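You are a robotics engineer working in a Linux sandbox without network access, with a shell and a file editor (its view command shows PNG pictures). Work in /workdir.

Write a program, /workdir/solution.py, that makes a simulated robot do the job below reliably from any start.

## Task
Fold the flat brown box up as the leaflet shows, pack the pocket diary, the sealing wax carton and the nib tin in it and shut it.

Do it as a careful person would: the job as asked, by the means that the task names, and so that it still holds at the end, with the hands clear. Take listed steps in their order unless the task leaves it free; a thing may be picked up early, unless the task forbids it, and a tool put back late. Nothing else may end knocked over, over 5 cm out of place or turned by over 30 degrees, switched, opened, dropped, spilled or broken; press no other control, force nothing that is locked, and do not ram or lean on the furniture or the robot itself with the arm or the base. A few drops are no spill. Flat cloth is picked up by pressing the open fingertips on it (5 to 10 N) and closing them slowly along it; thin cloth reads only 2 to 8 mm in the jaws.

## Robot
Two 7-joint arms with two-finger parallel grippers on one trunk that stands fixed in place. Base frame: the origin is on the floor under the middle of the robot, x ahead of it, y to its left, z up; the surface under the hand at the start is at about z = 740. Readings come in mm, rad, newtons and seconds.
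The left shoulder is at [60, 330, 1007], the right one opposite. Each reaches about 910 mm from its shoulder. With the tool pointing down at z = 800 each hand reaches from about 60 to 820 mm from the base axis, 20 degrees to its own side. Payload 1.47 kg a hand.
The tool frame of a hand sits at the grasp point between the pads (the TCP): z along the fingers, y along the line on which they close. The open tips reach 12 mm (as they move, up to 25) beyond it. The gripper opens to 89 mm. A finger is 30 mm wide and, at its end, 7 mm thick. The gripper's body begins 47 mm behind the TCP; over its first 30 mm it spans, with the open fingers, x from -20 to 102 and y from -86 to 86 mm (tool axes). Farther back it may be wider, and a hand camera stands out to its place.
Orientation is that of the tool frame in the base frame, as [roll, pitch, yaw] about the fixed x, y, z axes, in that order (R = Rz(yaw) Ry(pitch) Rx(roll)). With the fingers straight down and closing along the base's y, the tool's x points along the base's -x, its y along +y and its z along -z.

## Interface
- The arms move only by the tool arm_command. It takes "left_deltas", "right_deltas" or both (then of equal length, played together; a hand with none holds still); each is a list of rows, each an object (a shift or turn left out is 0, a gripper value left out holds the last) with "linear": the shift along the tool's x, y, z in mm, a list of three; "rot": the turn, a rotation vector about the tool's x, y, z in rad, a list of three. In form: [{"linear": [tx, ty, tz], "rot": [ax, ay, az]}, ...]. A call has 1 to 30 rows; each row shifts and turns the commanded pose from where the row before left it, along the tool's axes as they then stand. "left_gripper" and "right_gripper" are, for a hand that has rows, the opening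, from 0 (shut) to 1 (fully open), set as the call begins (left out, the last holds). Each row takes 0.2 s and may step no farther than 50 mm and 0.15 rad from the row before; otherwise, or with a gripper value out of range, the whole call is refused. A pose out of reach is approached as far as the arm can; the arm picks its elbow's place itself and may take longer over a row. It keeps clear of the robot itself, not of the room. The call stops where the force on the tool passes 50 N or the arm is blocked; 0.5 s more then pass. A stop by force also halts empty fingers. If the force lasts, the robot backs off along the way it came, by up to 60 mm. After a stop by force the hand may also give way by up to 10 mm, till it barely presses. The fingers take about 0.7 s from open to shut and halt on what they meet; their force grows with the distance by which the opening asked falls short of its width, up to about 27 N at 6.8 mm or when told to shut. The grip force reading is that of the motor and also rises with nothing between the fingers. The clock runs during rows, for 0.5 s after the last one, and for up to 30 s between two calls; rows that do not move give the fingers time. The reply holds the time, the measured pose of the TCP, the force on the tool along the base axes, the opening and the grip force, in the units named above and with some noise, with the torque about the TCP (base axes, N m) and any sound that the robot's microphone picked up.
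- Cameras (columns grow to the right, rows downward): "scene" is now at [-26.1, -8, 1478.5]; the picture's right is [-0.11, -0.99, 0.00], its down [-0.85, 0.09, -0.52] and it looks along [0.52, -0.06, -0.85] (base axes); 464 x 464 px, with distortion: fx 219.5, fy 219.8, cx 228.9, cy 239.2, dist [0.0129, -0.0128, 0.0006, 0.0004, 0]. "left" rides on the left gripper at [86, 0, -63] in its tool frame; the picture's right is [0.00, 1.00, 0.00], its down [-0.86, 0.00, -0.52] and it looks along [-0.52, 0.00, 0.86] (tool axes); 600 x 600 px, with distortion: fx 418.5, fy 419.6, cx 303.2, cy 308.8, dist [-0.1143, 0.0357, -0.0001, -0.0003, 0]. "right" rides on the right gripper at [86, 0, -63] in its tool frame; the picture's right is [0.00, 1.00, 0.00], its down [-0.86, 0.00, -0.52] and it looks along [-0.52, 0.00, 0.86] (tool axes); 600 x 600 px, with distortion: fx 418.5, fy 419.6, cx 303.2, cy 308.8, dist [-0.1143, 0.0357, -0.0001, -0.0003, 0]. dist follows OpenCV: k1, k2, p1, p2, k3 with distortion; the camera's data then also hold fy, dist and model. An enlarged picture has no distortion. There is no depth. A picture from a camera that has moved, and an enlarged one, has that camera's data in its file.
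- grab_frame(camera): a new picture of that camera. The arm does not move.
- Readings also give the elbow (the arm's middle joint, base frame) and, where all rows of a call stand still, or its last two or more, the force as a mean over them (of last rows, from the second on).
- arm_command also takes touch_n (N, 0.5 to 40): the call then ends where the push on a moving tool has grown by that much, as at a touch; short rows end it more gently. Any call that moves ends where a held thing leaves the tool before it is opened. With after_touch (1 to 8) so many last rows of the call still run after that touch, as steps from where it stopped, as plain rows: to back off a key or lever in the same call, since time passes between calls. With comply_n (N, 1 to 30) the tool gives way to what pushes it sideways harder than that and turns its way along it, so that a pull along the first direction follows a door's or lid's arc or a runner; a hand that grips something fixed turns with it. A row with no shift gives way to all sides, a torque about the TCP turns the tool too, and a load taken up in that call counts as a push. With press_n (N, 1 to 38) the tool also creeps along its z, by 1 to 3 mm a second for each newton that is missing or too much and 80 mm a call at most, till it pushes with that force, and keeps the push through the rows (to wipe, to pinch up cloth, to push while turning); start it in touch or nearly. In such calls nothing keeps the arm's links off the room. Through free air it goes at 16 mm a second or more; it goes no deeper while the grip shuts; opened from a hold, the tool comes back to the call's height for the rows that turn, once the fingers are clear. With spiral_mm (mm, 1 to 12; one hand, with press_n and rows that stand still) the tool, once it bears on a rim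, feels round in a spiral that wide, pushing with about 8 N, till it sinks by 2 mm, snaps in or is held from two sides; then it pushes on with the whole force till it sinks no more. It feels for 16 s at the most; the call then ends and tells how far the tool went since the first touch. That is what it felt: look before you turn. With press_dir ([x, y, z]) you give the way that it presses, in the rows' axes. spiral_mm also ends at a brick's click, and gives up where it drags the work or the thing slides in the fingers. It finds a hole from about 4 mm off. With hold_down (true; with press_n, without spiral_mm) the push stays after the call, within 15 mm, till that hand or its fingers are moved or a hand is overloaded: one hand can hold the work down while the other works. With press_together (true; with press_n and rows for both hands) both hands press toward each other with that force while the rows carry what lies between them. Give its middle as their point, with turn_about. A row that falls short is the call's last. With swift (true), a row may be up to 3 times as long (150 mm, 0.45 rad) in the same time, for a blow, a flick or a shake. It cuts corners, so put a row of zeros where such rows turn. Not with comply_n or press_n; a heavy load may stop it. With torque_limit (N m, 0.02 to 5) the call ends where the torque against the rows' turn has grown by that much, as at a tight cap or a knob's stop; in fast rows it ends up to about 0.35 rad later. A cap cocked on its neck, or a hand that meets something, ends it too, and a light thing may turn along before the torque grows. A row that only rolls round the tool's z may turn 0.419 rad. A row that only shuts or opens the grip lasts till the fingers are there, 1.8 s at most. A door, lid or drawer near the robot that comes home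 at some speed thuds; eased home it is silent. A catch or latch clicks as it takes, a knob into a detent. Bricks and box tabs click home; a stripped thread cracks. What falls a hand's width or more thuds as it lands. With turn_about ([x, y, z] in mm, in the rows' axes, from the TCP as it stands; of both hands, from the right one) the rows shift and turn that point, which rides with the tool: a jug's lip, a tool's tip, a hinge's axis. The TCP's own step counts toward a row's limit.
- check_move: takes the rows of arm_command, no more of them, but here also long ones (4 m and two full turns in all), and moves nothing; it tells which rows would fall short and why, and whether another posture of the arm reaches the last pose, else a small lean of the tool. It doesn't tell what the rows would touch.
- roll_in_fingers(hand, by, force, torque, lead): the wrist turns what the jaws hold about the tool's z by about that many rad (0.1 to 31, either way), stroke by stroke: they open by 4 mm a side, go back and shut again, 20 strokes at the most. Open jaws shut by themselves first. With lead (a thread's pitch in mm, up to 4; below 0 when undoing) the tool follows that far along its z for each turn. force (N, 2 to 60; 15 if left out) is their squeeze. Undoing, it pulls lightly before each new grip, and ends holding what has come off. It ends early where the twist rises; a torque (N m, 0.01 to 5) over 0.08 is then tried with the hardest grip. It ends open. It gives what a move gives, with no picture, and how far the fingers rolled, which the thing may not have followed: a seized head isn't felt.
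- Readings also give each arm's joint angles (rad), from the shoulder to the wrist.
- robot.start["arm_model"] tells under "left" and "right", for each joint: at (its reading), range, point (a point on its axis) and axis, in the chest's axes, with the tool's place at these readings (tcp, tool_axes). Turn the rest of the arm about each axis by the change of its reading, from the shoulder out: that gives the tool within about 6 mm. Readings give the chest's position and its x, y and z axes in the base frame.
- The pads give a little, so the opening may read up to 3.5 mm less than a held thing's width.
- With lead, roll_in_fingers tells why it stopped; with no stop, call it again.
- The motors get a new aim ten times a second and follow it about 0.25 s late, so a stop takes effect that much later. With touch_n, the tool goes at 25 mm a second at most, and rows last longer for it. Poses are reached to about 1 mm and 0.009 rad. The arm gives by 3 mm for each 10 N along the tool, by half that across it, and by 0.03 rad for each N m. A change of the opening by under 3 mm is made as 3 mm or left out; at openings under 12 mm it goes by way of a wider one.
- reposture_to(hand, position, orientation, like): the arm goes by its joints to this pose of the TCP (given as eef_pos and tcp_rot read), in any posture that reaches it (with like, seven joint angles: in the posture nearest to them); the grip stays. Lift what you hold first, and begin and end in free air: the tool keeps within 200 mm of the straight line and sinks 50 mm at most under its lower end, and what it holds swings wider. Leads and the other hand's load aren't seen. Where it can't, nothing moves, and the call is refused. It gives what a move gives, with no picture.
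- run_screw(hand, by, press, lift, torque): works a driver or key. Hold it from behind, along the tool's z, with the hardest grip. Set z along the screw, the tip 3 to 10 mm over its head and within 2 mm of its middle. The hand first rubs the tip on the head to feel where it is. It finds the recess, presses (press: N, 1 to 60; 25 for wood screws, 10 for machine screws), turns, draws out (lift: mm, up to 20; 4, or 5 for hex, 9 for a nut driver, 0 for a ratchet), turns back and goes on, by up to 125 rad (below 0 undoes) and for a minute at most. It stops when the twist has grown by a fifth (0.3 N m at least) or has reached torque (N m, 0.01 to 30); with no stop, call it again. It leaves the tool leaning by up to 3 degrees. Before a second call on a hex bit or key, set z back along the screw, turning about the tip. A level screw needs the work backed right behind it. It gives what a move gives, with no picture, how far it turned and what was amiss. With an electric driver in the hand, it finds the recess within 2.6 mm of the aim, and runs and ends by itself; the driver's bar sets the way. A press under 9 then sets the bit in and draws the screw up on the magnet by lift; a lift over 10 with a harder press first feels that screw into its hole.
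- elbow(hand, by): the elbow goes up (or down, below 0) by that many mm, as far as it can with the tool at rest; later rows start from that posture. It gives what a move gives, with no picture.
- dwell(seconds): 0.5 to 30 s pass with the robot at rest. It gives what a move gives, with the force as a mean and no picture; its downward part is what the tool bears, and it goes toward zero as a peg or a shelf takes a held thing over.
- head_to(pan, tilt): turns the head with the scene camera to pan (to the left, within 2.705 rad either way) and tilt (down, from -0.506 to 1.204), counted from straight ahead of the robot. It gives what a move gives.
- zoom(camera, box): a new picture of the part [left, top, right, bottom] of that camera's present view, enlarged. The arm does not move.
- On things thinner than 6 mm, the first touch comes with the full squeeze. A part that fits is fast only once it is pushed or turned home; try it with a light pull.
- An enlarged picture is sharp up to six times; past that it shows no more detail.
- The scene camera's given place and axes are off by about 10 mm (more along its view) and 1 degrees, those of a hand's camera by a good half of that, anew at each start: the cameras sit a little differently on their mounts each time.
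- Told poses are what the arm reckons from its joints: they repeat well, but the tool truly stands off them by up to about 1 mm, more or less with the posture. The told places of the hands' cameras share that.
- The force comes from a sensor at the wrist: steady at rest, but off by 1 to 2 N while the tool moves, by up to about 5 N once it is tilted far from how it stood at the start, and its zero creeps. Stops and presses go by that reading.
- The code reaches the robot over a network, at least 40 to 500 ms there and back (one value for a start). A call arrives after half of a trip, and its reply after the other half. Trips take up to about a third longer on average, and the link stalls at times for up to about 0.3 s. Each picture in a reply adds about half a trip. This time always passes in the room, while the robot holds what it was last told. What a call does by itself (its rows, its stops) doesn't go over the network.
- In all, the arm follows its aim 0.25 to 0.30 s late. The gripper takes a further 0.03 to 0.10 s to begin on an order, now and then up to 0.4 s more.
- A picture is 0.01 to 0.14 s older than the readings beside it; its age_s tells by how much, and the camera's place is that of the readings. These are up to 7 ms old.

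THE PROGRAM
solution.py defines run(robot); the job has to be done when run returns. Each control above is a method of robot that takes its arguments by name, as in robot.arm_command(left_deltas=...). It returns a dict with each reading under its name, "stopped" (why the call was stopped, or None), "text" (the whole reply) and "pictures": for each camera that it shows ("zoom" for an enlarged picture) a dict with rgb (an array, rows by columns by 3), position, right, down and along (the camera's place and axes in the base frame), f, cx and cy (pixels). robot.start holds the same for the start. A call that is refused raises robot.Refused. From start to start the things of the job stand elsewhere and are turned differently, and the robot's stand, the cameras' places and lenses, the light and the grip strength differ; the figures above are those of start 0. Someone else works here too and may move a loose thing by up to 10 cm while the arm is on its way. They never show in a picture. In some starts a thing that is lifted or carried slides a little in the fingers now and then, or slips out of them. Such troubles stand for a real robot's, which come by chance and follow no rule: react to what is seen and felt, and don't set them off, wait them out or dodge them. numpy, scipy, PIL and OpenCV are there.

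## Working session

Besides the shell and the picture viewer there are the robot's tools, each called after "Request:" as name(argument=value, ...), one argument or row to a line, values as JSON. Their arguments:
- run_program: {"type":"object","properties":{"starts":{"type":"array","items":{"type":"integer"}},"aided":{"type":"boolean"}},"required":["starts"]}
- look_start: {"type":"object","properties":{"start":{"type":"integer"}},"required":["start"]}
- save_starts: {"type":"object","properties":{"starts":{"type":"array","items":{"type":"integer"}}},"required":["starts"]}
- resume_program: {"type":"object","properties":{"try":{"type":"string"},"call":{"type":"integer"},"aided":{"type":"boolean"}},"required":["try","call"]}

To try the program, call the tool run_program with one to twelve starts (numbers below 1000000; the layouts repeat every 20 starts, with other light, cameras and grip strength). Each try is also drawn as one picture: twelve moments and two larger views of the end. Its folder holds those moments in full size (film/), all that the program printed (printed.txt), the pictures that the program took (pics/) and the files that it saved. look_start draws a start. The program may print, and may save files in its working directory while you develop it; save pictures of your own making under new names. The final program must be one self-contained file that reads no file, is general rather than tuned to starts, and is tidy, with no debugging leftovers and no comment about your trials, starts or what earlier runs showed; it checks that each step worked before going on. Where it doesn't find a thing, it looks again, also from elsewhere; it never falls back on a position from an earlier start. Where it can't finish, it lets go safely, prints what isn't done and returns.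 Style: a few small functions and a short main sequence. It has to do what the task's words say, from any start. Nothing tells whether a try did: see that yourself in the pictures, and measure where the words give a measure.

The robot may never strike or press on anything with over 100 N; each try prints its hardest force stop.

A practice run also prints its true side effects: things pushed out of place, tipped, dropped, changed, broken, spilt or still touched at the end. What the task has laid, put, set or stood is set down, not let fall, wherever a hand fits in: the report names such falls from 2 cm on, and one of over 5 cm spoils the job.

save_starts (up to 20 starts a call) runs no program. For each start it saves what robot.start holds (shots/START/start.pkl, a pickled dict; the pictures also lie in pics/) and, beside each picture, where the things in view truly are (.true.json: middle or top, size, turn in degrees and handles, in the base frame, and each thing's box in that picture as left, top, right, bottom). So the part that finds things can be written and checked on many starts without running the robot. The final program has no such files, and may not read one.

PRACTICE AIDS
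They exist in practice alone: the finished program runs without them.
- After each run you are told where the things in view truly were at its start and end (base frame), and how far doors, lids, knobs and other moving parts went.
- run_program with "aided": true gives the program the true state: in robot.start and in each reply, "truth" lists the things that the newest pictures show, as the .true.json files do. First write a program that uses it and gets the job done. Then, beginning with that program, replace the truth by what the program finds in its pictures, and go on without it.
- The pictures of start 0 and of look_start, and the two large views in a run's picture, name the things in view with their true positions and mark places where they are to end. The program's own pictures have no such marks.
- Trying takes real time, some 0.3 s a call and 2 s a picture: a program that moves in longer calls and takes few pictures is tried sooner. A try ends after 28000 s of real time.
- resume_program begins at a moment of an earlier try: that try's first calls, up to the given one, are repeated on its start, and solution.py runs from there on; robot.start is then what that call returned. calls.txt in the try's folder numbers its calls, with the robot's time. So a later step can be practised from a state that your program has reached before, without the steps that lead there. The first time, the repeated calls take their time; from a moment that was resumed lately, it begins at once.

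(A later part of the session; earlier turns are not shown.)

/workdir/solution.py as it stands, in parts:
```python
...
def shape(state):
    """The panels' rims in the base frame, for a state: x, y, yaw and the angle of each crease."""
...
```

Request:
run_program(
  starts=[100,101,102,103,104,105,106,107,108,109],
)

```text
start 100: the program ran to its end; ended at 837 s after 553 calls; force stops 0; side effects: none; picture: runs/055_start100/film.png
truly, at the start (base frame, mm): flat brown box middle [409.0, -195.0, 741.0], turned 173.0 degrees; pocket diary middle [463.0, 251.0, 752.0], turned -21.0 degrees; flat brown box inside top [409.0, -197.0, 743.0], turned 173.0 degrees; sealing wax carton middle [436.0, 181.0, 752.0], turned -21.0 degrees; nib tin middle [411.0, 117.0, 752.0], turned -21.0 degrees; order tray middle [437.0, 184.0, 745.0], turned -21.0 degrees; flat brown box inner wall middle [431.0, -29.0, 741.0], turned to 0.0 degrees (shut 90.0, open 0.0); flat brown box wall top middle [428.0, -53.0, 741.0], turned to 0.0 degrees (shut 90.0, open 0.0); flat brown box front wall middle [424.0, -78.0, 741.0], turned to -0.0 degrees (shut 90.0, open 0.0); flat brown box left side middle [522.0, -210.0, 741.0], turned to 0.0 degrees (shut 90.0, open 0.0); flat brown box left front ear middle [537.0, -90.0, 741.0], turned to -0.0 degrees (shut 90.0, open 0.0); flat brown box right side middle [297.0, -181.0, 741.0], turned to 0.0 degrees (shut 90.0, open 0.0); green cloth middle [673.0, 250.0, 761.0], its own corners [[708.0, 166.0, 763.0], [581.0, 206.0, 743.0], [641.0, 226.0, 783.0], [766.0, 237.0, 741.0]], 30% lying open; flat brown box right front ear middle [313.0, -62.0, 741.0], turned to -0.0 degrees (shut 90.0, open 0.0); flat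 brown box back wall middle [394.0, -313.0, 741.0], turned to -0.0 degrees (shut 90.0, open 0.0); flat brown box left back ear middle [506.0, -326.0, 741.0], turned to 0.0 degrees (shut 90.0, open 0.0)
truly, at the end (base frame, mm): flat brown box middle [402.0, -180.0, 741.0], turned 180.0 degrees; flat brown box inside top [402.0, -181.0, 743.0], turned 180.0 degrees; leaflet middle [736.0, -281.0, 873.0], turned -82.0 degrees; flat brown box left lid wing middle [489.0, -184.0, 768.0], turned to 90.9 degrees (shut 90.0, open 0.0); flat brown box left side middle [494.0, -180.0, 763.0], turned to 89.6 degrees (shut 90.0, open 0.0); flat brown box lid middle [402.0, -187.0, 784.0], turned to 93.0 degrees (shut 90.0, open 0.0); flat brown box wall top middle [402.0, -86.0, 784.0], turned to 91.4 degrees (shut 90.0, open 0.0); flat brown box back wall middle [402.0, -277.0, 763.0], turned to 87.1 degrees (shut 90.0, open 0.0); order tray middle [437.0, 184.0, 745.0], turned -21.0 degrees; flat brown box front wall middle [402.0, -83.0, 763.0], turned to 89.3 degrees (shut 90.0, open 0.0); flat brown box lid flap middle [402.0, -94.0, 767.0], turned to 86.4 degrees (shut 90.0, open 0.0); flat brown box inner wall middle [402.0, -90.0, 763.0], turned to 87.7 degrees (shut 90.0, open 0.0); green cloth middle [673.0, 250.0, 761.0], its own corners [[708.0, 166.0, 763.0], [581.0, 206.0, 743.0], [641.0, 226.0, 783.0], [766.0, 237.0, 741.0]], 30% lying open; flat brown box right lid wing middle [316.0, -184.0, 768.0], turned to 92.0 degrees (shut 90.0, open 0.0); flat brown box right side middle [311.0, -180.0, 763.0], turned to 89.6 degrees (shut 90.0, open 0.0)
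truly, parts that move: flat brown box inner wall turns from 90 (shut) to 0 (open) degrees: 0 at the start, 0 to 108.6 on the way, 87.7 at the end; flat brown box wall top turns from 90 (shut) to 0 (open) degrees: 0 at the start, 0 to 97 on the way, 91.4 at the end; flat brown box front wall turns from 90 (shut) to 0 (open) degrees: -0 at the start, -0 to 91.5 on the way, 89.3 at the end; flat brown box left side turns from 90 (shut) to 0 (open) degrees: 0 at the start, 0 to 143.1 on the way, 89.6 at the end; flat brown box left front ear turns from 90 (shut) to 0 (open) degrees: -0 at the start, -20.1 to 158.2 on the way, 89.5 at the end; flat brown box right side turns from 90 (shut) to 0 (open) degrees: 0 at the start, 0 to 137.4 on the way, 89.6 at the end; flat brown box right front ear turns from 90 (shut) to 0 (open) degrees: -0 at the start, -6.2 to 163.4 on the way, 89.5 at the end; flat brown box back wall turns from 90 (shut) to 0 (open) degrees: -0 at the start, -0 to 90.6 on the way, 87.1 at the end
The box is folded, packed and shut.

start 101: the program ran to its end; ended at 842 s after 523 calls; force stops 0; side effects: none; picture: runs/055_start101/film.png
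truly, at the start (base frame, mm): flat brown box middle [455.0, -169.0, 741.0], turned -174.0 degrees; pocket diary middle [539.0, 317.0, 752.0], turned -10.0 degrees; flat brown box inside top [455.0, -171.0, 743.0], turned -174.0 degrees; sealing wax carton middle [526.0, 243.0, 752.0], turned -10.0 degrees; nib tin middle [513.0, 175.0, 752.0], turned -10.0 degrees; leaflet middle [777.0, -272.0, 873.0], turned -106.0 degrees; flat brown box left side middle [568.0, -157.0, 741.0], turned to 0.0 degrees (shut 90.0, open 0.0); flat brown box left back ear middle [580.0, -274.0, 741.0], turned to 0.0 degrees (shut 90.0, open 0.0); order tray middle [526.0, 246.0, 745.0], turned -10.0 degrees; flat brown box left front ear middle [554.0, -37.0, 741.0], turned to -0.0 degrees (shut 90.0, open 0.0); flat brown box back wall middle [468.0, -287.0, 741.0], turned to -0.0 degrees (shut 90.0, open 0.0); flat brown box left lid wing middle [584.0, -391.0, 741.0], turned to 0.0 degrees (shut 90.0, open 0.0); flat brown box front wall middle [442.0, -52.0, 741.0], turned to -0.0 degrees (shut 90.0, open 0.0); flat brown box wall top middle [439.0, -27.0, 741.0], turned to 0.0 degrees (shut 90.0, open 0.0); flat brown box lid middle [481.0, -399.0, 741.0], turned to 0.0 degrees (shut 90.0, open 0.0); green cloth middle [723.0, 300.0, 761.0], its own corners [[758.0, 216.0, 763.0], [631.0, 256.0, 743.0], [691.0, 276.0, 783.0], [816.0, 287.0, 741.0]], 30% lying open
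truly, at the end (base frame, mm): flat brown box middle [431.0, -152.0, 741.0], turned -177.0 degrees; flat brown box inside top [431.0, -153.0, 743.0], turned -177.0 degrees; flat brown box left back ear middle [503.0, -241.0, 763.0], turned to 89.3 degrees (shut 90.0, open 0.0); flat brown box wall top middle [425.0, -58.0, 784.0], turned to 92.1 degrees (shut 90.0, open 0.0); flat brown box left lid wing middle [518.0, -151.0, 767.0], turned to 91.3 degrees (shut 90.0, open 0.0); leaflet middle [777.0, -272.0, 873.0], turned -106.0 degrees; flat brown box left side middle [522.0, -146.0, 763.0], turned to 89.9 degrees (shut 90.0, open 0.0); flat brown box lid middle [431.0, -159.0, 784.0], turned to 93.2 degrees (shut 90.0, open 0.0); flat brown box back wall middle [437.0, -249.0, 763.0], turned to 87.1 degrees (shut 90.0, open 0.0); flat brown box front wall middle [425.0, -55.0, 763.0], turned to 89.3 degrees (shut 90.0, open 0.0); flat brown box lid flap middle [426.0, -66.0, 766.0], turned to 86.2 degrees (shut 90.0, open 0.0); flat brown box inner wall middle [426.0, -62.0, 763.0], turned to 86.9 degrees (shut 90.0, open 0.0); order tray middle [526.0, 246.0, 745.0], turned -10.0 degrees; flat brown box right lid wing middle [345.0, -161.0, 767.0], turned to 91.4 degrees (shut 90.0, open 0.0); flat brown box right side middle [339.0, -157.0, 763.0], turned to 89.5 degrees (shut 90.0, open 0.0); green cloth middle [723.0, 300.0, 761.0], its own corners [[758.0, 216.0, 763.0], [631.0, 256.0, 743.0], [691.0, 276.0, 783.0], [816.0, 287.0, 741.0]], 30% lying open
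truly, parts that move: flat brown box left side turns from 90 (shut) to 0 (open) degrees: 0 at the start, 0 to 141 on the way, 89.9 at the end; flat brown box left back ear turns from 90 (shut) to 0 (open) degrees: 0 at the start, -13.8 to 163 on the way, 89.3 at the end; flat brown box left front ear turns from 90 (shut) to 0 (open) degrees: -0 at the start, -13.8 to 160.1 on the way, 89.5 at the end; flat brown box back wall turns from 90 (shut) to 0 (open) degrees: -0 at the start, -0 to 90.6 on the way, 87.1 at the end; flat brown box left lid wing turns from 90 (shut) to 0 (open) degrees: 0 at the start, -0.1 to 162.7 on the way, 91.3 at the end; flat brown box front wall turns from 90 (shut) to 0 (open) degrees: -0 at the start, -0 to 91.4 on the way, 89.3 at the end; flat brown box wall top turns from 90 (shut) to 0 (open) degrees: 0 at the start, 0 to 98 on the way, 92.1 at the end; flat brown box lid turns from 90 (shut) to 0 (open) degrees: 0 at the start, -1.8 to 93.2 on the way, 93.2 at the end
The box is folded, packed and shut.

start 102: the program ran to its end; ended at 964 s after 556 calls; force stops 0; side effects: none; picture: runs/055_start102/film.png
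truly, at the start (base frame, mm): flat brown box middle [596.0, -212.0, 741.0], turned 148.0 degrees; pocket diary middle [644.0, 119.0, 752.0], turned -116.0 degrees; flat brown box inside top [595.0, -213.0, 743.0], turned 148.0 degrees; sealing wax carton middle [576.0, 152.0, 752.0], turned -116.0 degrees; nib tin middle [514.0, 182.0, 752.0], turned -116.0 degrees; flat brown box right back ear middle [438.0, -253.0, 741.0], turned to 0.0 degrees (shut 90.0, open 0.0); flat brown box right lid wing middle [385.0, -357.0, 741.0], turned to 0.0 degrees (shut 90.0, open 0.0); flat brown box right side middle [500.0, -153.0, 741.0], turned to 0.0 degrees (shut 90.0, open 0.0); flat brown box back wall middle [534.0, -313.0, 741.0], turned to -0.0 degrees (shut 90.0, open 0.0); flat brown box lid middle [475.0, -409.0, 741.0], turned to 0.0 degrees (shut 90.0, open 0.0); order tray middle [579.0, 151.0, 745.0], turned -116.0 degrees; flat brown box right front ear middle [563.0, -50.0, 741.0], turned to -0.0 degrees (shut 90.0, open 0.0); flat brown box lid flap middle [418.0, -501.0, 741.0], turned to 0.0 degrees (shut 90.0, open 0.0); flat brown box left back ear middle [631.0, -371.0, 741.0], turned to 0.0 degrees (shut 90.0, open 0.0); flat brown box left lid wing middle [562.0, -466.0, 741.0], turned to 0.0 degrees (shut 90.0, open 0.0); flat brown box front wall middle [658.0, -111.0, 741.0], turned to -0.0 degrees (shut 90.0, open 0.0)
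truly, at the end (base frame, mm): flat brown box middle [463.0, -143.0, 741.0], turned 180.0 degrees; flat brown box inside top [463.0, -144.0, 743.0], turned 180.0 degrees; flat brown box wall top middle [464.0, -49.0, 784.0], turned to 91.3 degrees (shut 90.0, open 0.0); flat brown box left back ear middle [530.0, -237.0, 763.0], turned to 89.3 degrees (shut 90.0, open 0.0); flat brown box lid middle [463.0, -150.0, 784.0], turned to 92.9 degrees (shut 90.0, open 0.0); flat brown box back wall middle [463.0, -240.0, 763.0], turned to 87.1 degrees (shut 90.0, open 0.0); flat brown box left lid wing middle [550.0, -148.0, 768.0], turned to 92.6 degrees (shut 90.0, open 0.0); flat brown box front wall middle [464.0, -46.0, 763.0], turned to 89.3 degrees (shut 90.0, open 0.0); flat brown box lid flap middle [464.0, -58.0, 767.0], turned to 86.5 degrees (shut 90.0, open 0.0); flat brown box inner wall middle [464.0, -53.0, 763.0], turned to 87.8 degrees (shut 90.0, open 0.0); flat brown box left side middle [555.0, -143.0, 763.0], turned to 89.7 degrees (shut 90.0, open 0.0); order tray middle [579.0, 151.0, 745.0], turned -116.0 degrees; flat brown box right lid wing middle [377.0, -146.0, 768.0], turned to 93.7 degrees (shut 90.0, open 0.0); flat brown box right side middle [372.0, -142.0, 763.0], turned to 89.8 degrees (shut 90.0, open 0.0); leaflet middle [885.0, -155.0, 873.0], turned -88.0 degrees; green cloth middle [823.0, 250.0, 761.0], its own corners [[858.0, 165.0, 763.0], [731.0, 206.0, 743.0], [791.0, 226.0, 783.0], [916.0, 237.0, 741.0]], 30% lying open
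truly, parts that move: flat brown box right back ear turns from 90 (shut) to 0 (open) degrees: 0 at the start, -10.7 to 161.1 on the way, 89.3 at the end; flat brown box right lid wing turns from 90 (shut) to 0 (open) degrees: 0 at the start, -0.3 to 165.6 on the way, 93.7 at the end; flat brown box right side turns from 90 (shut) to 0 (open) degrees: 0 at the start, 0 to 139.5 on the way, 89.8 at the end; flat brown box back wall turns from 90 (shut) to 0 (open) degrees: -0 at the start, -0 to 90.6 on the way, 87.1 at the end; flat brown box lid turns from 90 (shut) to 0 (open) degrees: 0 at the start, -1.8 to 92.9 on the way, 92.9 at the end; flat brown box right front ear turns from 90 (shut) to 0 (open) degrees: -0 at the start, -10.7 to 158.4 on the way, 89.5 at the end; flat brown box lid flap turns from 90 (shut) to 0 (open) degrees: 0 at the start, -1.6 to 110.1 on the way, 86.5 at the end; flat brown box left back ear turns from 90 (shut) to 0 (open) degrees: 0 at the start, -11.1 to 155.5 on the way, 89.3 at the end
The box is folded, packed and shut.

start 103: the program ran to its end; ended at 897 s after 522 calls; force stops 0; side effects: none; picture: runs/055_start103/film.png
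truly, at the start (base frame, mm): flat brown box middle [510.0, -171.0, 741.0], turned 169.0 degrees; pocket diary middle [501.0, 263.0, 752.0], turned 14.0 degrees; flat brown box inside top [510.0, -173.0, 743.0], turned 169.0 degrees; sealing wax carton middle [520.0, 191.0, 752.0], turned 14.0 degrees; nib tin middle [537.0, 124.0, 752.0], turned 14.0 degrees; flat brown box left side middle [621.0, -192.0, 741.0], turned to 0.0 degrees (shut 90.0, open 0.0); leaflet middle [794.0, -136.0, 873.0], turned -91.0 degrees; flat brown box left back ear middle [599.0, -307.0, 741.0], turned to 0.0 degrees (shut 90.0, open 0.0); order tray middle [519.0, 193.0, 745.0], turned 14.0 degrees; flat brown box back wall middle [488.0, -287.0, 741.0], turned to -0.0 degrees (shut 90.0, open 0.0); flat brown box left front ear middle [643.0, -74.0, 741.0], turned to -0.0 degrees (shut 90.0, open 0.0); flat brown box left lid wing middle [569.0, -420.0, 741.0], turned to 0.0 degrees (shut 90.0, open 0.0); flat brown box front wall middle [532.0, -55.0, 741.0], turned to -0.0 degrees (shut 90.0, open 0.0); flat brown box wall top middle [536.0, -30.0, 741.0], turned to 0.0 degrees (shut 90.0, open 0.0); flat brown box lid middle [468.0, -398.0, 741.0], turned to 0.0 degrees (shut 90.0, open 0.0); green cloth middle [723.0, 250.0, 761.0], its own corners [[758.0, 166.0, 763.0], [631.0, 206.0, 743.0], [691.0, 226.0, 783.0], [816.0, 237.0, 741.0]], 30% lying open
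truly, at the end (base frame, mm): flat brown box middle [440.0, -155.0, 741.0], turned 177.0 degrees; flat brown box inside top [440.0, -156.0, 743.0], turned 177.0 degrees; flat brown box wall top middle [446.0, -61.0, 785.0], turned to 89.0 degrees (shut 90.0, open 0.0); flat brown box left lid wing middle [526.0, -164.0, 768.0], turned to 93.0 degrees (shut 90.0, open 0.0); flat brown box left side middle [532.0, -160.0, 763.0], turned to 89.7 degrees (shut 90.0, open 0.0); flat brown box lid middle [440.0, -162.0, 785.0], turned to 92.6 degrees (shut 90.0, open 0.0); flat brown box back wall middle [434.0, -252.0, 763.0], turned to 87.0 degrees (shut 90.0, open 0.0); flat brown box lid flap middle [445.0, -69.0, 769.0], turned to 86.8 degrees (shut 90.0, open 0.0); flat brown box front wall middle [446.0, -58.0, 763.0], turned to 89.3 degrees (shut 90.0, open 0.0); flat brown box inner wall middle [445.0, -65.0, 764.0], turned to 90.1 degrees (shut 90.0, open 0.0); order tray middle [519.0, 193.0, 745.0], turned 14.0 degrees; flat brown box right front ear middle [381.0, -57.0, 763.0], turned to 89.5 degrees (shut 90.0, open 0.0); leaflet middle [794.0, -136.0, 873.0], turned -91.0 degrees; flat brown box right lid wing middle [354.0, -154.0, 768.0], turned to 93.1 degrees (shut 90.0, open 0.0); flat brown box right side middle [349.0, -149.0, 763.0], turned to 89.8 degrees (shut 90.0, open 0.0); green cloth middle [723.0, 250.0, 761.0], its own corners [[758.0, 166.0, 763.0], [631.0, 206.0, 743.0], [691.0, 226.0, 783.0], [816.0, 237.0, 741.0]], 30% lying open
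truly, parts that move: flat brown box left side turns from 90 (shut) to 0 (open) degrees: 0 at the start, 0 to 139.2 on the way, 89.7 at the end; flat brown box left back ear turns from 90 (shut) to 0 (open) degrees: 0 at the start, -10.1 to 161.5 on the way, 89.3 at the end; flat brown box back wall turns from 90 (shut) to 0 (open) degrees: -0 at the start, -2.3 to 90.6 on the way, 87 at the end; flat brown box left front ear turns from 90 (shut) to 0 (open) degrees: -0 at the start, -10.1 to 160.4 on the way, 89.5 at the end; flat brown box left lid wing turns from 90 (shut) to 0 (open) degrees: 0 at the start, 0 to 164.8 on the way, 93 at the end; flat brown box front wall turns from 90 (shut) to 0 (open) degrees: -0 at the start, -0 to 91.5 on the way, 89.3 at the end; flat brown box wall top turns from 90 (shut) to 0 (open) degrees: 0 at the start, 0 to 97.4 on the way, 89 at the end; flat brown box lid turns from 90 (shut) to 0 (open) degrees: 0 at the start, -1.7 to 92.6 on the way, 92.6 at the end
The box is folded, packed and shut.

start 104: the program ran to its end; ended at 913 s after 522 calls; force stops 0; side effects: none; picture: runs/055_start104/film.png
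truly, at the start (base frame, mm): flat brown box middle [446.0, -184.0, 741.0], turned 167.0 degrees; pocket diary middle [428.0, 164.0, 752.0], turned 158.0 degrees; flat brown box inside top [446.0, -186.0, 743.0], turned 167.0 degrees; sealing wax carton middle [456.0, 234.0, 752.0], turned 158.0 degrees; nib tin middle [482.0, 298.0, 752.0], turned 158.0 degrees; flat brown box front wall middle [473.0, -69.0, 741.0], turned to -0.0 degrees (shut 90.0, open 0.0); flat brown box wall top middle [479.0, -45.0, 741.0], turned to 0.0 degrees (shut 90.0, open 0.0); flat brown box inner wall middle [484.0, -21.0, 741.0], turned to 0.0 degrees (shut 90.0, open 0.0); flat brown box right side middle [336.0, -159.0, 741.0], turned to 0.0 degrees (shut 90.0, open 0.0); flat brown box right front ear middle [363.0, -42.0, 741.0], turned to -0.0 degrees (shut 90.0, open 0.0); flat brown box left side middle [556.0, -210.0, 741.0], turned to 0.0 degrees (shut 90.0, open 0.0); flat brown box left front ear middle [583.0, -93.0, 741.0], turned to -0.0 degrees (shut 90.0, open 0.0); order tray middle [455.0, 231.0, 745.0], turned 158.0 degrees; flat brown box back wall middle [419.0, -300.0, 741.0], turned to -0.0 degrees (shut 90.0, open 0.0); flat brown box right back ear middle [309.0, -273.0, 741.0], turned to 0.0 degrees (shut 90.0, open 0.0); leaflet middle [731.0, -219.0, 873.0], turned -85.0 degrees
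truly, at the end (base frame, mm): flat brown box middle [428.0, -155.0, 741.0], turned 179.0 degrees; flat brown box inside top [428.0, -157.0, 743.0], turned 179.0 degrees; leaflet middle [731.0, -219.0, 873.0], turned -85.0 degrees; flat brown box left back ear middle [494.0, -250.0, 763.0], turned to 89.3 degrees (shut 90.0, open 0.0); flat brown box left lid wing middle [515.0, -161.0, 766.0], turned to 91.6 degrees (shut 90.0, open 0.0); flat brown box wall top middle [430.0, -62.0, 784.0], turned to 91.6 degrees (shut 90.0, open 0.0); flat brown box left side middle [520.0, -157.0, 763.0], turned to 89.7 degrees (shut 90.0, open 0.0); flat brown box lid middle [428.0, -162.0, 783.0], turned to 93.7 degrees (shut 90.0, open 0.0); flat brown box back wall middle [427.0, -253.0, 763.0], turned to 87.1 degrees (shut 90.0, open 0.0); flat brown box front wall middle [430.0, -58.0, 763.0], turned to 89.3 degrees (shut 90.0, open 0.0); flat brown box inner wall middle [430.0, -65.0, 763.0], turned to 87.5 degrees (shut 90.0, open 0.0); flat brown box lid flap middle [430.0, -70.0, 765.0], turned to 85.8 degrees (shut 90.0, open 0.0); order tray middle [455.0, 231.0, 745.0], turned 158.0 degrees; flat brown box right lid wing middle [342.0, -158.0, 766.0], turned to 92.9 degrees (shut 90.0, open 0.0); flat brown box right side middle [337.0, -153.0, 763.0], turned to 90.0 degrees (shut 90.0, open 0.0); green cloth middle [673.0, 300.0, 761.0], its own corners [[708.0, 216.0, 763.0], [581.0, 256.0, 743.0], [641.0, 276.0, 783.0], [766.0, 287.0, 741.0]], 30% lying open
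truly, parts that move: flat brown box front wall turns from 90 (shut) to 0 (open) degrees: -0 at the start, -0 to 91.4 on the way, 89.3 at the end; flat brown box wall top turns from 90 (shut) to 0 (open) degrees: 0 at the start, 0 to 97.1 on the way, 91.6 at the end; flat brown box inner wall turns from 90 (shut) to 0 (open) degrees: 0 at the start, 0 to 108.3 on the way, 87.5 at the end; flat brown box right side turns from 90 (shut) to 0 (open) degrees: 0 at the start, 0 to 139.8 on the way, 90 at the end; flat brown box right front ear turns from 90 (shut) to 0 (open) degrees: -0 at the start, -11.3 to 155.6 on the way, 89.5 at the end; flat brown box left side turns from 90 (shut) to 0 (open) degrees: 0 at the start, 0 to 141.1 on the way, 89.7 at the end; flat brown box left front ear turns from 90 (shut) to 0 (open) degrees: -0 at the start, -14.1 to 163.7 on the way, 89.5 at the end; flat brown box back wall turns from 90 (shut) to 0 (open) degrees: -0 at the start, -2.3 to 90.6 on the way, 87.1 at the end
The box is folded, packed and shut.

start 105: the program ran to its end; ended at 829 s after 541 calls; force stops 0; side effects: none; picture: runs/055_start105/film.png
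truly, at the start (base frame, mm): flat brown box middle [506.0, -189.0, 741.0], turned -175.0 degrees; pocket diary middle [370.0, 107.0, 752.0], turned -179.0 degrees; flat brown box inside top [506.0, -190.0, 743.0], turned -175.0 degrees; sealing wax carton middle [369.0, 182.0, 752.0], turned -179.0 degrees; nib tin middle [368.0, 251.0, 752.0], turned -179.0 degrees; flat brown box right side middle [393.0, -199.0, 741.0], turned to 0.0 degrees (shut 90.0, open 0.0); order tray middle [369.0, 179.0, 745.0], turned -179.0 degrees; flat brown box right front ear middle [382.0, -79.0, 741.0], turned to -0.0 degrees (shut 90.0, open 0.0); flat brown box front wall middle [495.0, -71.0, 741.0], turned to -0.0 degrees (shut 90.0, open 0.0); flat brown box right back ear middle [404.0, -316.0, 741.0], turned to 0.0 degrees (shut 90.0, open 0.0); flat brown box back wall middle [516.0, -306.0, 741.0], turned to -0.0 degrees (shut 90.0, open 0.0); flat brown box wall top middle [492.0, -46.0, 741.0], turned to 0.0 degrees (shut 90.0, open 0.0); flat brown box inner wall middle [490.0, -22.0, 741.0], turned to 0.0 degrees (shut 90.0, open 0.0); flat brown box left side middle [618.0, -178.0, 741.0], turned to 0.0 degrees (shut 90.0, open 0.0); flat brown box left front ear middle [607.0, -59.0, 741.0], turned to -0.0 degrees (shut 90.0, open 0.0); flat brown box left back ear middle [629.0, -295.0, 741.0], turned to 0.0 degrees (shut 90.0, open 0.0)
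truly, at the end (base frame, mm): flat brown box middle [427.0, -179.0, 741.0], turned 180.0 degrees; flat brown box inside top [427.0, -181.0, 743.0], turned 180.0 degrees; flat brown box left lid wing middle [513.0, -184.0, 767.0], turned to 91.2 degrees (shut 90.0, open 0.0); flat brown box left side middle [518.0, -179.0, 763.0], turned to 89.8 degrees (shut 90.0, open 0.0); flat brown box lid middle [427.0, -186.0, 784.0], turned to 93.3 degrees (shut 90.0, open 0.0); flat brown box wall top middle [427.0, -86.0, 784.0], turned to 91.2 degrees (shut 90.0, open 0.0); flat brown box back wall middle [426.0, -277.0, 763.0], turned to 87.1 degrees (shut 90.0, open 0.0); leaflet middle [807.0, -235.0, 873.0], turned -77.0 degrees; flat brown box front wall middle [427.0, -82.0, 763.0], turned to 89.3 degrees (shut 90.0, open 0.0); flat brown box lid flap middle [427.0, -94.0, 766.0], turned to 86.1 degrees (shut 90.0, open 0.0); flat brown box inner wall middle [427.0, -89.0, 763.0], turned to 87.9 degrees (shut 90.0, open 0.0); order tray middle [369.0, 179.0, 745.0], turned -179.0 degrees; flat brown box right lid wing middle [340.0, -183.0, 767.0], turned to 90.3 degrees (shut 90.0, open 0.0); flat brown box right side middle [335.0, -179.0, 763.0], turned to 89.4 degrees (shut 90.0, open 0.0); green cloth middle [723.0, 250.0, 761.0], its own corners [[758.0, 166.0, 763.0], [631.0, 206.0, 743.0], [691.0, 226.0, 783.0], [816.0, 237.0, 741.0]], 30% lying open
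truly, parts that move: flat brown box right side turns from 90 (shut) to 0 (open) degrees: 0 at the start, 0 to 138.8 on the way, 89.4 at the end; flat brown box right front ear turns from 90 (shut) to 0 (open) degrees: -0 at the start, -9.2 to 156 on the way, 89.5 at the end; flat brown box front wall turns from 90 (shut) to 0 (open) degrees: -0 at the start, -0 to 91.5 on the way, 89.3 at the end; flat brown box right back ear turns from 90 (shut) to 0 (open) degrees: 0 at the start, -9.2 to 158.2 on the way, 89.3 at the end; flat brown box back wall turns from 90 (shut) to 0 (open) degrees: -0 at the start, -2.2 to 90.6 on the way, 87.1 at the end; flat brown box wall top turns from 90 (shut) to 0 (open) degrees: 0 at the start, 0 to 97.7 on the way, 91.2 at the end; flat brown box inner wall turns from 90 (shut) to 0 (open) degrees: 0 at the start, 0 to 109 on the way, 87.9 at the end; flat brown box left side turns from 90 (shut) to 0 (open) degrees: 0 at the start, 0 to 142.2 on the way, 89.8 at the end
The box is folded, packed and shut.

start 106: the program ran to its end; ended at 803 s after 525 calls; force stops 0; side effects: none; picture: runs/055_start106/film.png
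truly, at the start (base frame, mm): flat brown box middle [427.0, -91.0, 741.0], turned 172.0 degrees; pocket diary middle [363.0, 265.0, 752.0], turned 140.0 degrees; flat brown box inside top [426.0, -93.0, 743.0], turned 172.0 degrees; sealing wax carton middle [411.0, 323.0, 752.0], turned 140.0 degrees; nib tin middle [455.0, 376.0, 752.0], turned 140.0 degrees; flat brown box left side middle [539.0, -107.0, 741.0], turned to 0.0 degrees (shut 90.0, open 0.0); flat brown box left front ear middle [556.0, 12.0, 741.0], turned to -0.0 degrees (shut 90.0, open 0.0); leaflet middle [761.0, -129.0, 873.0], turned -78.0 degrees; flat brown box front wall middle [443.0, 26.0, 741.0], turned to -0.0 degrees (shut 90.0, open 0.0); flat brown box wall top middle [447.0, 50.0, 741.0], turned to 0.0 degrees (shut 90.0, open 0.0); flat brown box inner wall middle [451.0, 75.0, 741.0], turned to 0.0 degrees (shut 90.0, open 0.0); flat brown box left back ear middle [521.0, -224.0, 741.0], turned to 0.0 degrees (shut 90.0, open 0.0); order tray middle [409.0, 320.0, 745.0], turned 140.0 degrees; flat brown box back wall middle [410.0, -208.0, 741.0], turned to -0.0 degrees (shut 90.0, open 0.0); flat brown box right side middle [315.0, -75.0, 741.0], turned to 0.0 degrees (shut 90.0, open 0.0); flat brown box right front ear middle [332.0, 44.0, 741.0], turned to -0.0 degrees (shut 90.0, open 0.0)
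truly, at the end (base frame, mm): flat brown box middle [428.0, -148.0, 741.0], turned 177.0 degrees; flat brown box inside top [428.0, -150.0, 743.0], turned 177.0 degrees; flat brown box left back ear middle [491.0, -245.0, 763.0], turned to 89.3 degrees (shut 90.0, open 0.0); flat brown box wall top middle [432.0, -55.0, 784.0], turned to 91.0 degrees (shut 90.0, open 0.0); flat brown box left lid wing middle [514.0, -157.0, 767.0], turned to 93.2 degrees (shut 90.0, open 0.0); flat brown box left side middle [520.0, -153.0, 763.0], turned to 89.8 degrees (shut 90.0, open 0.0); flat brown box lid middle [428.0, -156.0, 784.0], turned to 93.3 degrees (shut 90.0, open 0.0); flat brown box back wall middle [423.0, -246.0, 763.0], turned to 87.1 degrees (shut 90.0, open 0.0); flat brown box front wall middle [433.0, -52.0, 763.0], turned to 89.3 degrees (shut 90.0, open 0.0); flat brown box lid flap middle [432.0, -63.0, 766.0], turned to 86.2 degrees (shut 90.0, open 0.0); flat brown box inner wall middle [432.0, -59.0, 763.0], turned to 88.1 degrees (shut 90.0, open 0.0); leaflet middle [761.0, -129.0, 873.0], turned -78.0 degrees; flat brown box right lid wing middle [341.0, -149.0, 767.0], turned to 90.9 degrees (shut 90.0, open 0.0); flat brown box right side middle [336.0, -144.0, 763.0], turned to 89.4 degrees (shut 90.0, open 0.0); order tray middle [409.0, 320.0, 745.0], turned 140.0 degrees; orange club t-shirt middle [703.0, -567.0, 774.0], its own corners (two of the hem, then the upper outer ends) [[703.0, -498.0, 742.0], [702.0, -554.0, 741.0], [609.0, -595.0, 741.0], [785.0, -508.0, 745.0]], the middle of its top edge [697.0, -658.0, 742.0], 21% lying open
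truly, parts that move: flat brown box left side turns from 90 (shut) to 0 (open) degrees: 0 at the start, 0 to 140.5 on the way, 89.8 at the end; flat brown box left front ear turns from 90 (shut) to 0 (open) degrees: -0 at the start, -12.9 to 160.5 on the way, 89.5 at the end; flat brown box front wall turns from 90 (shut) to 0 (open) degrees: -0 at the start, -0 to 91.5 on the way, 89.3 at the end; flat brown box wall top turns from 90 (shut) to 0 (open) degrees: 0 at the start, 0 to 96.6 on the way, 91 at the end; flat brown box inner wall turns from 90 (shut) to 0 (open) degrees: 0 at the start, 0 to 108.8 on the way, 88.1 at the end; flat brown box left back ear turns from 90 (shut) to 0 (open) degrees: 0 at the start, -12.9 to 158 on the way, 89.3 at the end; flat brown box back wall turns from 90 (shut) to 0 (open) degrees: -0 at the start, -2.4 to 90.6 on the way, 87.1 at the end; flat brown box right side turns from 90 (shut) to 0 (open) degrees: 0 at the start, 0 to 137.6 on the way, 89.4 at the end
The box is folded, packed and shut.

start 107: the program ran to its end; ended at 879 s after 521 calls; force stops 0; side effects: none; picture: runs/055_start107/film.png
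truly, at the start (base frame, mm): flat brown box middle [433.0, -216.0, 741.0], turned 177.0 degrees; pocket diary middle [421.0, 94.0, 752.0], turned 164.0 degrees; flat brown box inside top [433.0, -217.0, 743.0], turned 177.0 degrees; sealing wax carton middle [442.0, 166.0, 752.0], turned 164.0 degrees; nib tin middle [462.0, 232.0, 752.0], turned 164.0 degrees; order tray middle [442.0, 163.0, 745.0], turned 164.0 degrees; flat brown box right side middle [320.0, -209.0, 741.0], turned to 0.0 degrees (shut 90.0, open 0.0); flat brown box inner wall middle [443.0, -48.0, 741.0], turned to 0.0 degrees (shut 90.0, open 0.0); flat brown box back wall middle [426.0, -334.0, 741.0], turned to -0.0 degrees (shut 90.0, open 0.0); flat brown box right back ear middle [313.0, -326.0, 741.0], turned to 0.0 degrees (shut 90.0, open 0.0); flat brown box wall top middle [442.0, -73.0, 741.0], turned to 0.0 degrees (shut 90.0, open 0.0); flat brown box front wall middle [440.0, -97.0, 741.0], turned to -0.0 degrees (shut 90.0, open 0.0); green cloth middle [673.0, 200.0, 761.0], its own corners [[708.0, 116.0, 763.0], [581.0, 156.0, 743.0], [641.0, 176.0, 783.0], [766.0, 187.0, 741.0]], 30% lying open; flat brown box left side middle [546.0, -222.0, 741.0], turned to 0.0 degrees (shut 90.0, open 0.0); flat brown box right front ear middle [327.0, -89.0, 741.0], turned to -0.0 degrees (shut 90.0, open 0.0); flat brown box left back ear middle [539.0, -340.0, 741.0], turned to 0.0 degrees (shut 90.0, open 0.0)
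truly, at the end (base frame, mm): flat brown box middle [410.0, -196.0, 741.0], turned -179.0 degrees; flat brown box inside top [410.0, -197.0, 743.0], turned -179.0 degrees; flat brown box left lid wing middle [496.0, -198.0, 767.0], turned to 93.1 degrees (shut 90.0, open 0.0); leaflet middle [756.0, -296.0, 873.0], turned -76.0 degrees; flat brown box left side middle [502.0, -193.0, 763.0], turned to 89.6 degrees (shut 90.0, open 0.0); flat brown box lid middle [410.0, -203.0, 784.0], turned to 93.3 degrees (shut 90.0, open 0.0); flat brown box back wall middle [413.0, -293.0, 763.0], turned to 87.1 degrees (shut 90.0, open 0.0); flat brown box wall top middle [408.0, -102.0, 785.0], turned to 89.4 degrees (shut 90.0, open 0.0); order tray middle [442.0, 163.0, 745.0], turned 164.0 degrees; green cloth middle [673.0, 200.0, 761.0], its own corners [[708.0, 116.0, 763.0], [581.0, 156.0, 743.0], [641.0, 176.0, 783.0], [766.0, 187.0, 741.0]], 30% lying open; flat brown box front wall middle [408.0, -99.0, 763.0], turned to 89.3 degrees (shut 90.0, open 0.0); flat brown box inner wall middle [408.0, -106.0, 763.0], turned to 89.7 degrees (shut 90.0, open 0.0); flat brown box lid flap middle [408.0, -111.0, 766.0], turned to 86.2 degrees (shut 90.0, open 0.0); flat brown box right lid wing middle [324.0, -202.0, 767.0], turned to 91.6 degrees (shut 90.0, open 0.0); flat brown box right side middle [319.0, -198.0, 763.0], turned to 89.8 degrees (shut 90.0, open 0.0)
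truly, parts that move: flat brown box right side turns from 90 (shut) to 0 (open) degrees: 0 at the start, 0 to 139.1 on the way, 89.8 at the end; flat brown box inner wall turns from 90 (shut) to 0 (open) degrees: 0 at the start, 0 to 108.7 on the way, 89.7 at the end; flat brown box back wall turns from 90 (shut) to 0 (open) degrees: -0 at the start, -2.2 to 90.6 on the way, 87.1 at the end; flat brown box right back ear turns from 90 (shut) to 0 (open) degrees: 0 at the start, -9.9 to 156.4 on the way, 89.3 at the end; flat brown box wall top turns from 90 (shut) to 0 (open) degrees: 0 at the start, 0 to 97.5 on the way, 89.4 at the end; flat brown box front wall turns from 90 (shut) to 0 (open) degrees: -0 at the start, -0 to 91.4 on the way, 89.3 at the end; flat brown box left side turns from 90 (shut) to 0 (open) degrees: 0 at the start, 0 to 139.7 on the way, 89.6 at the end; flat brown box right front ear turns from 90 (shut) to 0 (open) degrees: -0 at the start, -9.9 to 160.7 on the way, 89.5 at the end
The box is folded, packed and shut.

start 108: the program ran to its end; ended at 861 s after 529 calls; force stops 0; side effects: none; picture: runs/055_start108/film.png
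truly, at the start (base frame, mm): flat brown box middle [434.0, -201.0, 741.0], turned 176.0 degrees; pocket diary middle [439.0, 224.0, 752.0], turned -106.0 degrees; flat brown box inside top [434.0, -202.0, 743.0], turned 176.0 degrees; sealing wax carton middle [367.0, 245.0, 752.0], turned -106.0 degrees; nib tin middle [301.0, 263.0, 752.0], turned -106.0 degrees; flat brown box front wall middle [442.0, -83.0, 741.0], turned to -0.0 degrees (shut 90.0, open 0.0); flat brown box wall top middle [443.0, -58.0, 741.0], turned to 0.0 degrees (shut 90.0, open 0.0); order tray middle [370.0, 244.0, 745.0], turned -106.0 degrees; flat brown box inner wall middle [445.0, -33.0, 741.0], turned to 0.0 degrees (shut 90.0, open 0.0); flat brown box left front ear middle [554.0, -88.0, 741.0], turned to -0.0 degrees (shut 90.0, open 0.0); flat brown box right front ear middle [329.0, -73.0, 741.0], turned to -0.0 degrees (shut 90.0, open 0.0); flat brown box left side middle [547.0, -208.0, 741.0], turned to 0.0 degrees (shut 90.0, open 0.0); flat brown box right side middle [321.0, -193.0, 741.0], turned to 0.0 degrees (shut 90.0, open 0.0); flat brown box back wall middle [426.0, -319.0, 741.0], turned to -0.0 degrees (shut 90.0, open 0.0); flat brown box left back ear middle [539.0, -325.0, 741.0], turned to 0.0 degrees (shut 90.0, open 0.0); flat brown box right back ear middle [313.0, -311.0, 741.0], turned to 0.0 degrees (shut 90.0, open 0.0)
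truly, at the end (base frame, mm): flat brown box middle [427.0, -147.0, 741.0], turned -178.0 degrees; flat brown box inside top [427.0, -148.0, 743.0], turned -178.0 degrees; leaflet middle [749.0, -250.0, 873.0], turned -88.0 degrees; flat brown box left back ear middle [497.0, -238.0, 763.0], turned to 89.3 degrees (shut 90.0, open 0.0); flat brown box wall top middle [425.0, -53.0, 784.0], turned to 90.9 degrees (shut 90.0, open 0.0); flat brown box left lid wing middle [514.0, -149.0, 767.0], turned to 92.5 degrees (shut 90.0, open 0.0); flat brown box left side middle [519.0, -144.0, 763.0], turned to 89.6 degrees (shut 90.0, open 0.0); flat brown box lid middle [427.0, -154.0, 784.0], turned to 93.4 degrees (shut 90.0, open 0.0); flat brown box back wall middle [430.0, -244.0, 763.0], turned to 87.1 degrees (shut 90.0, open 0.0); flat brown box front wall middle [424.0, -50.0, 763.0], turned to 89.3 degrees (shut 90.0, open 0.0); flat brown box lid flap middle [425.0, -61.0, 766.0], turned to 86.1 degrees (shut 90.0, open 0.0); flat brown box inner wall middle [425.0, -57.0, 763.0], turned to 88.1 degrees (shut 90.0, open 0.0); flat brown box right lid wing middle [342.0, -153.0, 767.0], turned to 94.1 degrees (shut 90.0, open 0.0); flat brown box right side middle [336.0, -149.0, 763.0], turned to 89.9 degrees (shut 90.0, open 0.0); order tray middle [371.0, 244.0, 745.0], turned -106.0 degrees; green cloth middle [673.0, 300.0, 761.0], its own corners [[708.0, 216.0, 763.0], [581.0, 256.0, 743.0], [641.0, 276.0, 783.0], [766.0, 287.0, 741.0]], 30% lying open
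truly, parts that move: flat brown box front wall turns from 90 (shut) to 0 (open) degrees: -0 at the start, -0 to 91.4 on the way, 89.3 at the end; flat brown box wall top turns from 90 (shut) to 0 (open) degrees: 0 at the start, 0 to 97.7 on the way, 90.9 at the end; flat brown box inner wall turns from 90 (shut) to 0 (open) degrees: 0 at the start, 0 to 108.7 on the way, 88.1 at the end; flat brown box left front ear turns from 90 (shut) to 0 (open) degrees: -0 at the start, -13.1 to 160.2 on the way, 89.5 at the end; flat brown box right front ear turns from 90 (shut) to 0 (open) degrees: -0 at the start, -9.5 to 159.5 on the way, 89.5 at the end; flat brown box left side turns from 90 (shut) to 0 (open) degrees: 0 at the start, 0 to 140.6 on the way, 89.6 at the end; flat brown box right side turns from 90 (shut) to 0 (open) degrees: 0 at the start, 0 to 138.9 on the way, 89.9 at the end; flat brown box back wall turns from 90 (shut) to 0 (open) degrees: -0 at the start, -2.3 to 90.6 on the way, 87.1 at the end
The box is folded, packed and shut.

start 109: the program ran to its end; ended at 798 s after 520 calls; force stops 0; side effects: none; picture: runs/055_start109/film.png
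truly, at the start (base frame, mm): flat brown box middle [411.0, -192.0, 741.0], turned -175.0 degrees; pocket diary middle [351.0, 160.0, 752.0], turned 152.0 degrees; flat brown box inside top [412.0, -194.0, 743.0], turned -175.0 degrees; sealing wax carton middle [387.0, 226.0, 752.0], turned 152.0 degrees; nib tin middle [420.0, 287.0, 752.0], turned 152.0 degrees; leaflet middle [742.0, -167.0, 873.0], turned -106.0 degrees; flat brown box left side middle [524.0, -181.0, 741.0], turned to 0.0 degrees (shut 90.0, open 0.0); flat brown box left back ear middle [535.0, -298.0, 741.0], turned to 0.0 degrees (shut 90.0, open 0.0); flat brown box left front ear middle [513.0, -61.0, 741.0], turned to -0.0 degrees (shut 90.0, open 0.0); flat brown box back wall middle [423.0, -310.0, 741.0], turned to -0.0 degrees (shut 90.0, open 0.0); flat brown box left lid wing middle [537.0, -415.0, 741.0], turned to 0.0 degrees (shut 90.0, open 0.0); flat brown box front wall middle [400.0, -74.0, 741.0], turned to -0.0 degrees (shut 90.0, open 0.0); order tray middle [385.0, 224.0, 745.0], turned 152.0 degrees; flat brown box wall top middle [398.0, -49.0, 741.0], turned to 0.0 degrees (shut 90.0, open 0.0); green cloth middle [673.0, 300.0, 761.0], its own corners [[708.0, 216.0, 763.0], [581.0, 256.0, 743.0], [641.0, 276.0, 783.0], [766.0, 287.0, 741.0]], 30% lying open; flat brown box inner wall middle [396.0, -25.0, 741.0], turned to 0.0 degrees (shut 90.0, open 0.0)
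truly, at the end (base frame, mm): flat brown box middle [420.0, -154.0, 741.0], turned -178.0 degrees; flat brown box inside top [420.0, -155.0, 743.0], turned -178.0 degrees; flat brown box left back ear middle [491.0, -245.0, 763.0], turned to 89.3 degrees (shut 90.0, open 0.0); leaflet middle [742.0, -167.0, 873.0], turned -106.0 degrees; flat brown box left lid wing middle [507.0, -155.0, 767.0], turned to 92.6 degrees (shut 90.0, open 0.0); flat brown box wall top middle [417.0, -60.0, 785.0], turned to 88.9 degrees (shut 90.0, open 0.0); flat brown box left side middle [512.0, -150.0, 763.0], turned to 89.7 degrees (shut 90.0, open 0.0); flat brown box lid middle [421.0, -161.0, 784.0], turned to 93.4 degrees (shut 90.0, open 0.0); flat brown box back wall middle [424.0, -251.0, 763.0], turned to 87.1 degrees (shut 90.0, open 0.0); flat brown box front wall middle [417.0, -57.0, 763.0], turned to 89.3 degrees (shut 90.0, open 0.0); flat brown box lid flap middle [417.0, -69.0, 766.0], turned to 86.1 degrees (shut 90.0, open 0.0); flat brown box inner wall middle [417.0, -64.0, 764.0], turned to 90.1 degrees (shut 90.0, open 0.0); order tray middle [385.0, 224.0, 745.0], turned 152.0 degrees; flat brown box right lid wing middle [334.0, -161.0, 767.0], turned to 92.7 degrees (shut 90.0, open 0.0); flat brown box right side middle [329.0, -157.0, 763.0], turned to 89.9 degrees (shut 90.0, open 0.0); green cloth middle [673.0, 300.0, 761.0], its own corners [[708.0, 216.0, 763.0], [581.0, 256.0, 743.0], [641.0, 276.0, 783.0], [766.0, 287.0, 741.0]], 30% lying open
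truly, parts that move: flat brown box left side turns from 90 (shut) to 0 (open) degrees: 0 at the start, 0 to 141.4 on the way, 89.7 at the end; flat brown box left back ear turns from 90 (shut) to 0 (open) degrees: 0 at the start, -14.7 to 157 on the way, 89.3 at the end; flat brown box left front ear turns from 90 (shut) to 0 (open) degrees: -0 at the start, -14.7 to 156.5 on the way, 89.5 at the end; flat brown box back wall turns from 90 (shut) to 0 (open) degrees: -0 at the start, -0 to 90.6 on the way, 87.1 at the end; flat brown box left lid wing turns from 90 (shut) to 0 (open) degrees: 0 at the start, -0.5 to 165.4 on the way, 92.6 at the end; flat brown box front wall turns from 90 (shut) to 0 (open) degrees: -0 at the start, -0 to 91.5 on the way, 89.3 at the end; flat brown box wall top turns from 90 (shut) to 0 (open) degrees: 0 at the start, 0 to 97.2 on the way, 88.9 at the end; flat brown box inner wall turns from 90 (shut) to 0 (open) degrees: 0 at the start, 0 to 109 on the way, 90.1 at the end
The box is folded, packed and shut.
```

```bash
cd /workdir && cat > /tmp/chk.py <<'E'
import sys,glob,cv2,numpy as np
rows=[]
ds=sorted(glob.glob(f'/workdir/runs/{sys.argv[1]}_start*'))
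cells=[]
for d in ds:
    z=sorted(glob.glob(d+'/pics/*_zoom.png'),key=lambda f:int(f.split('/')[-1].split('_')[0]))
    for f in (z[-5],z[-1]):
        im=cv2.imread(f); h=im.shape[0]; im=cv2.resize(im[int(.27*h):int(.77*h),int(.1*h):int(.85*h)],(390,260),interpolation=cv2.INTER_AREA)
        cv2.putText(im,d.split('start')[-1],(5,20),0,0.7,(255,0,0),2); cells.append(im)
while len(cells)%4: cells.append(0*cells[0])
cv2.imwrite('/tmp/m.png',np.vstack([np.hstack(cells[i:i+4]) for i in range(0,len(cells),4)]))
E
python3 /tmp/chk.py 055; md5sum solution.py
```

```text
1485c8d3a73cac67ac700873251acb67  solution.py
```

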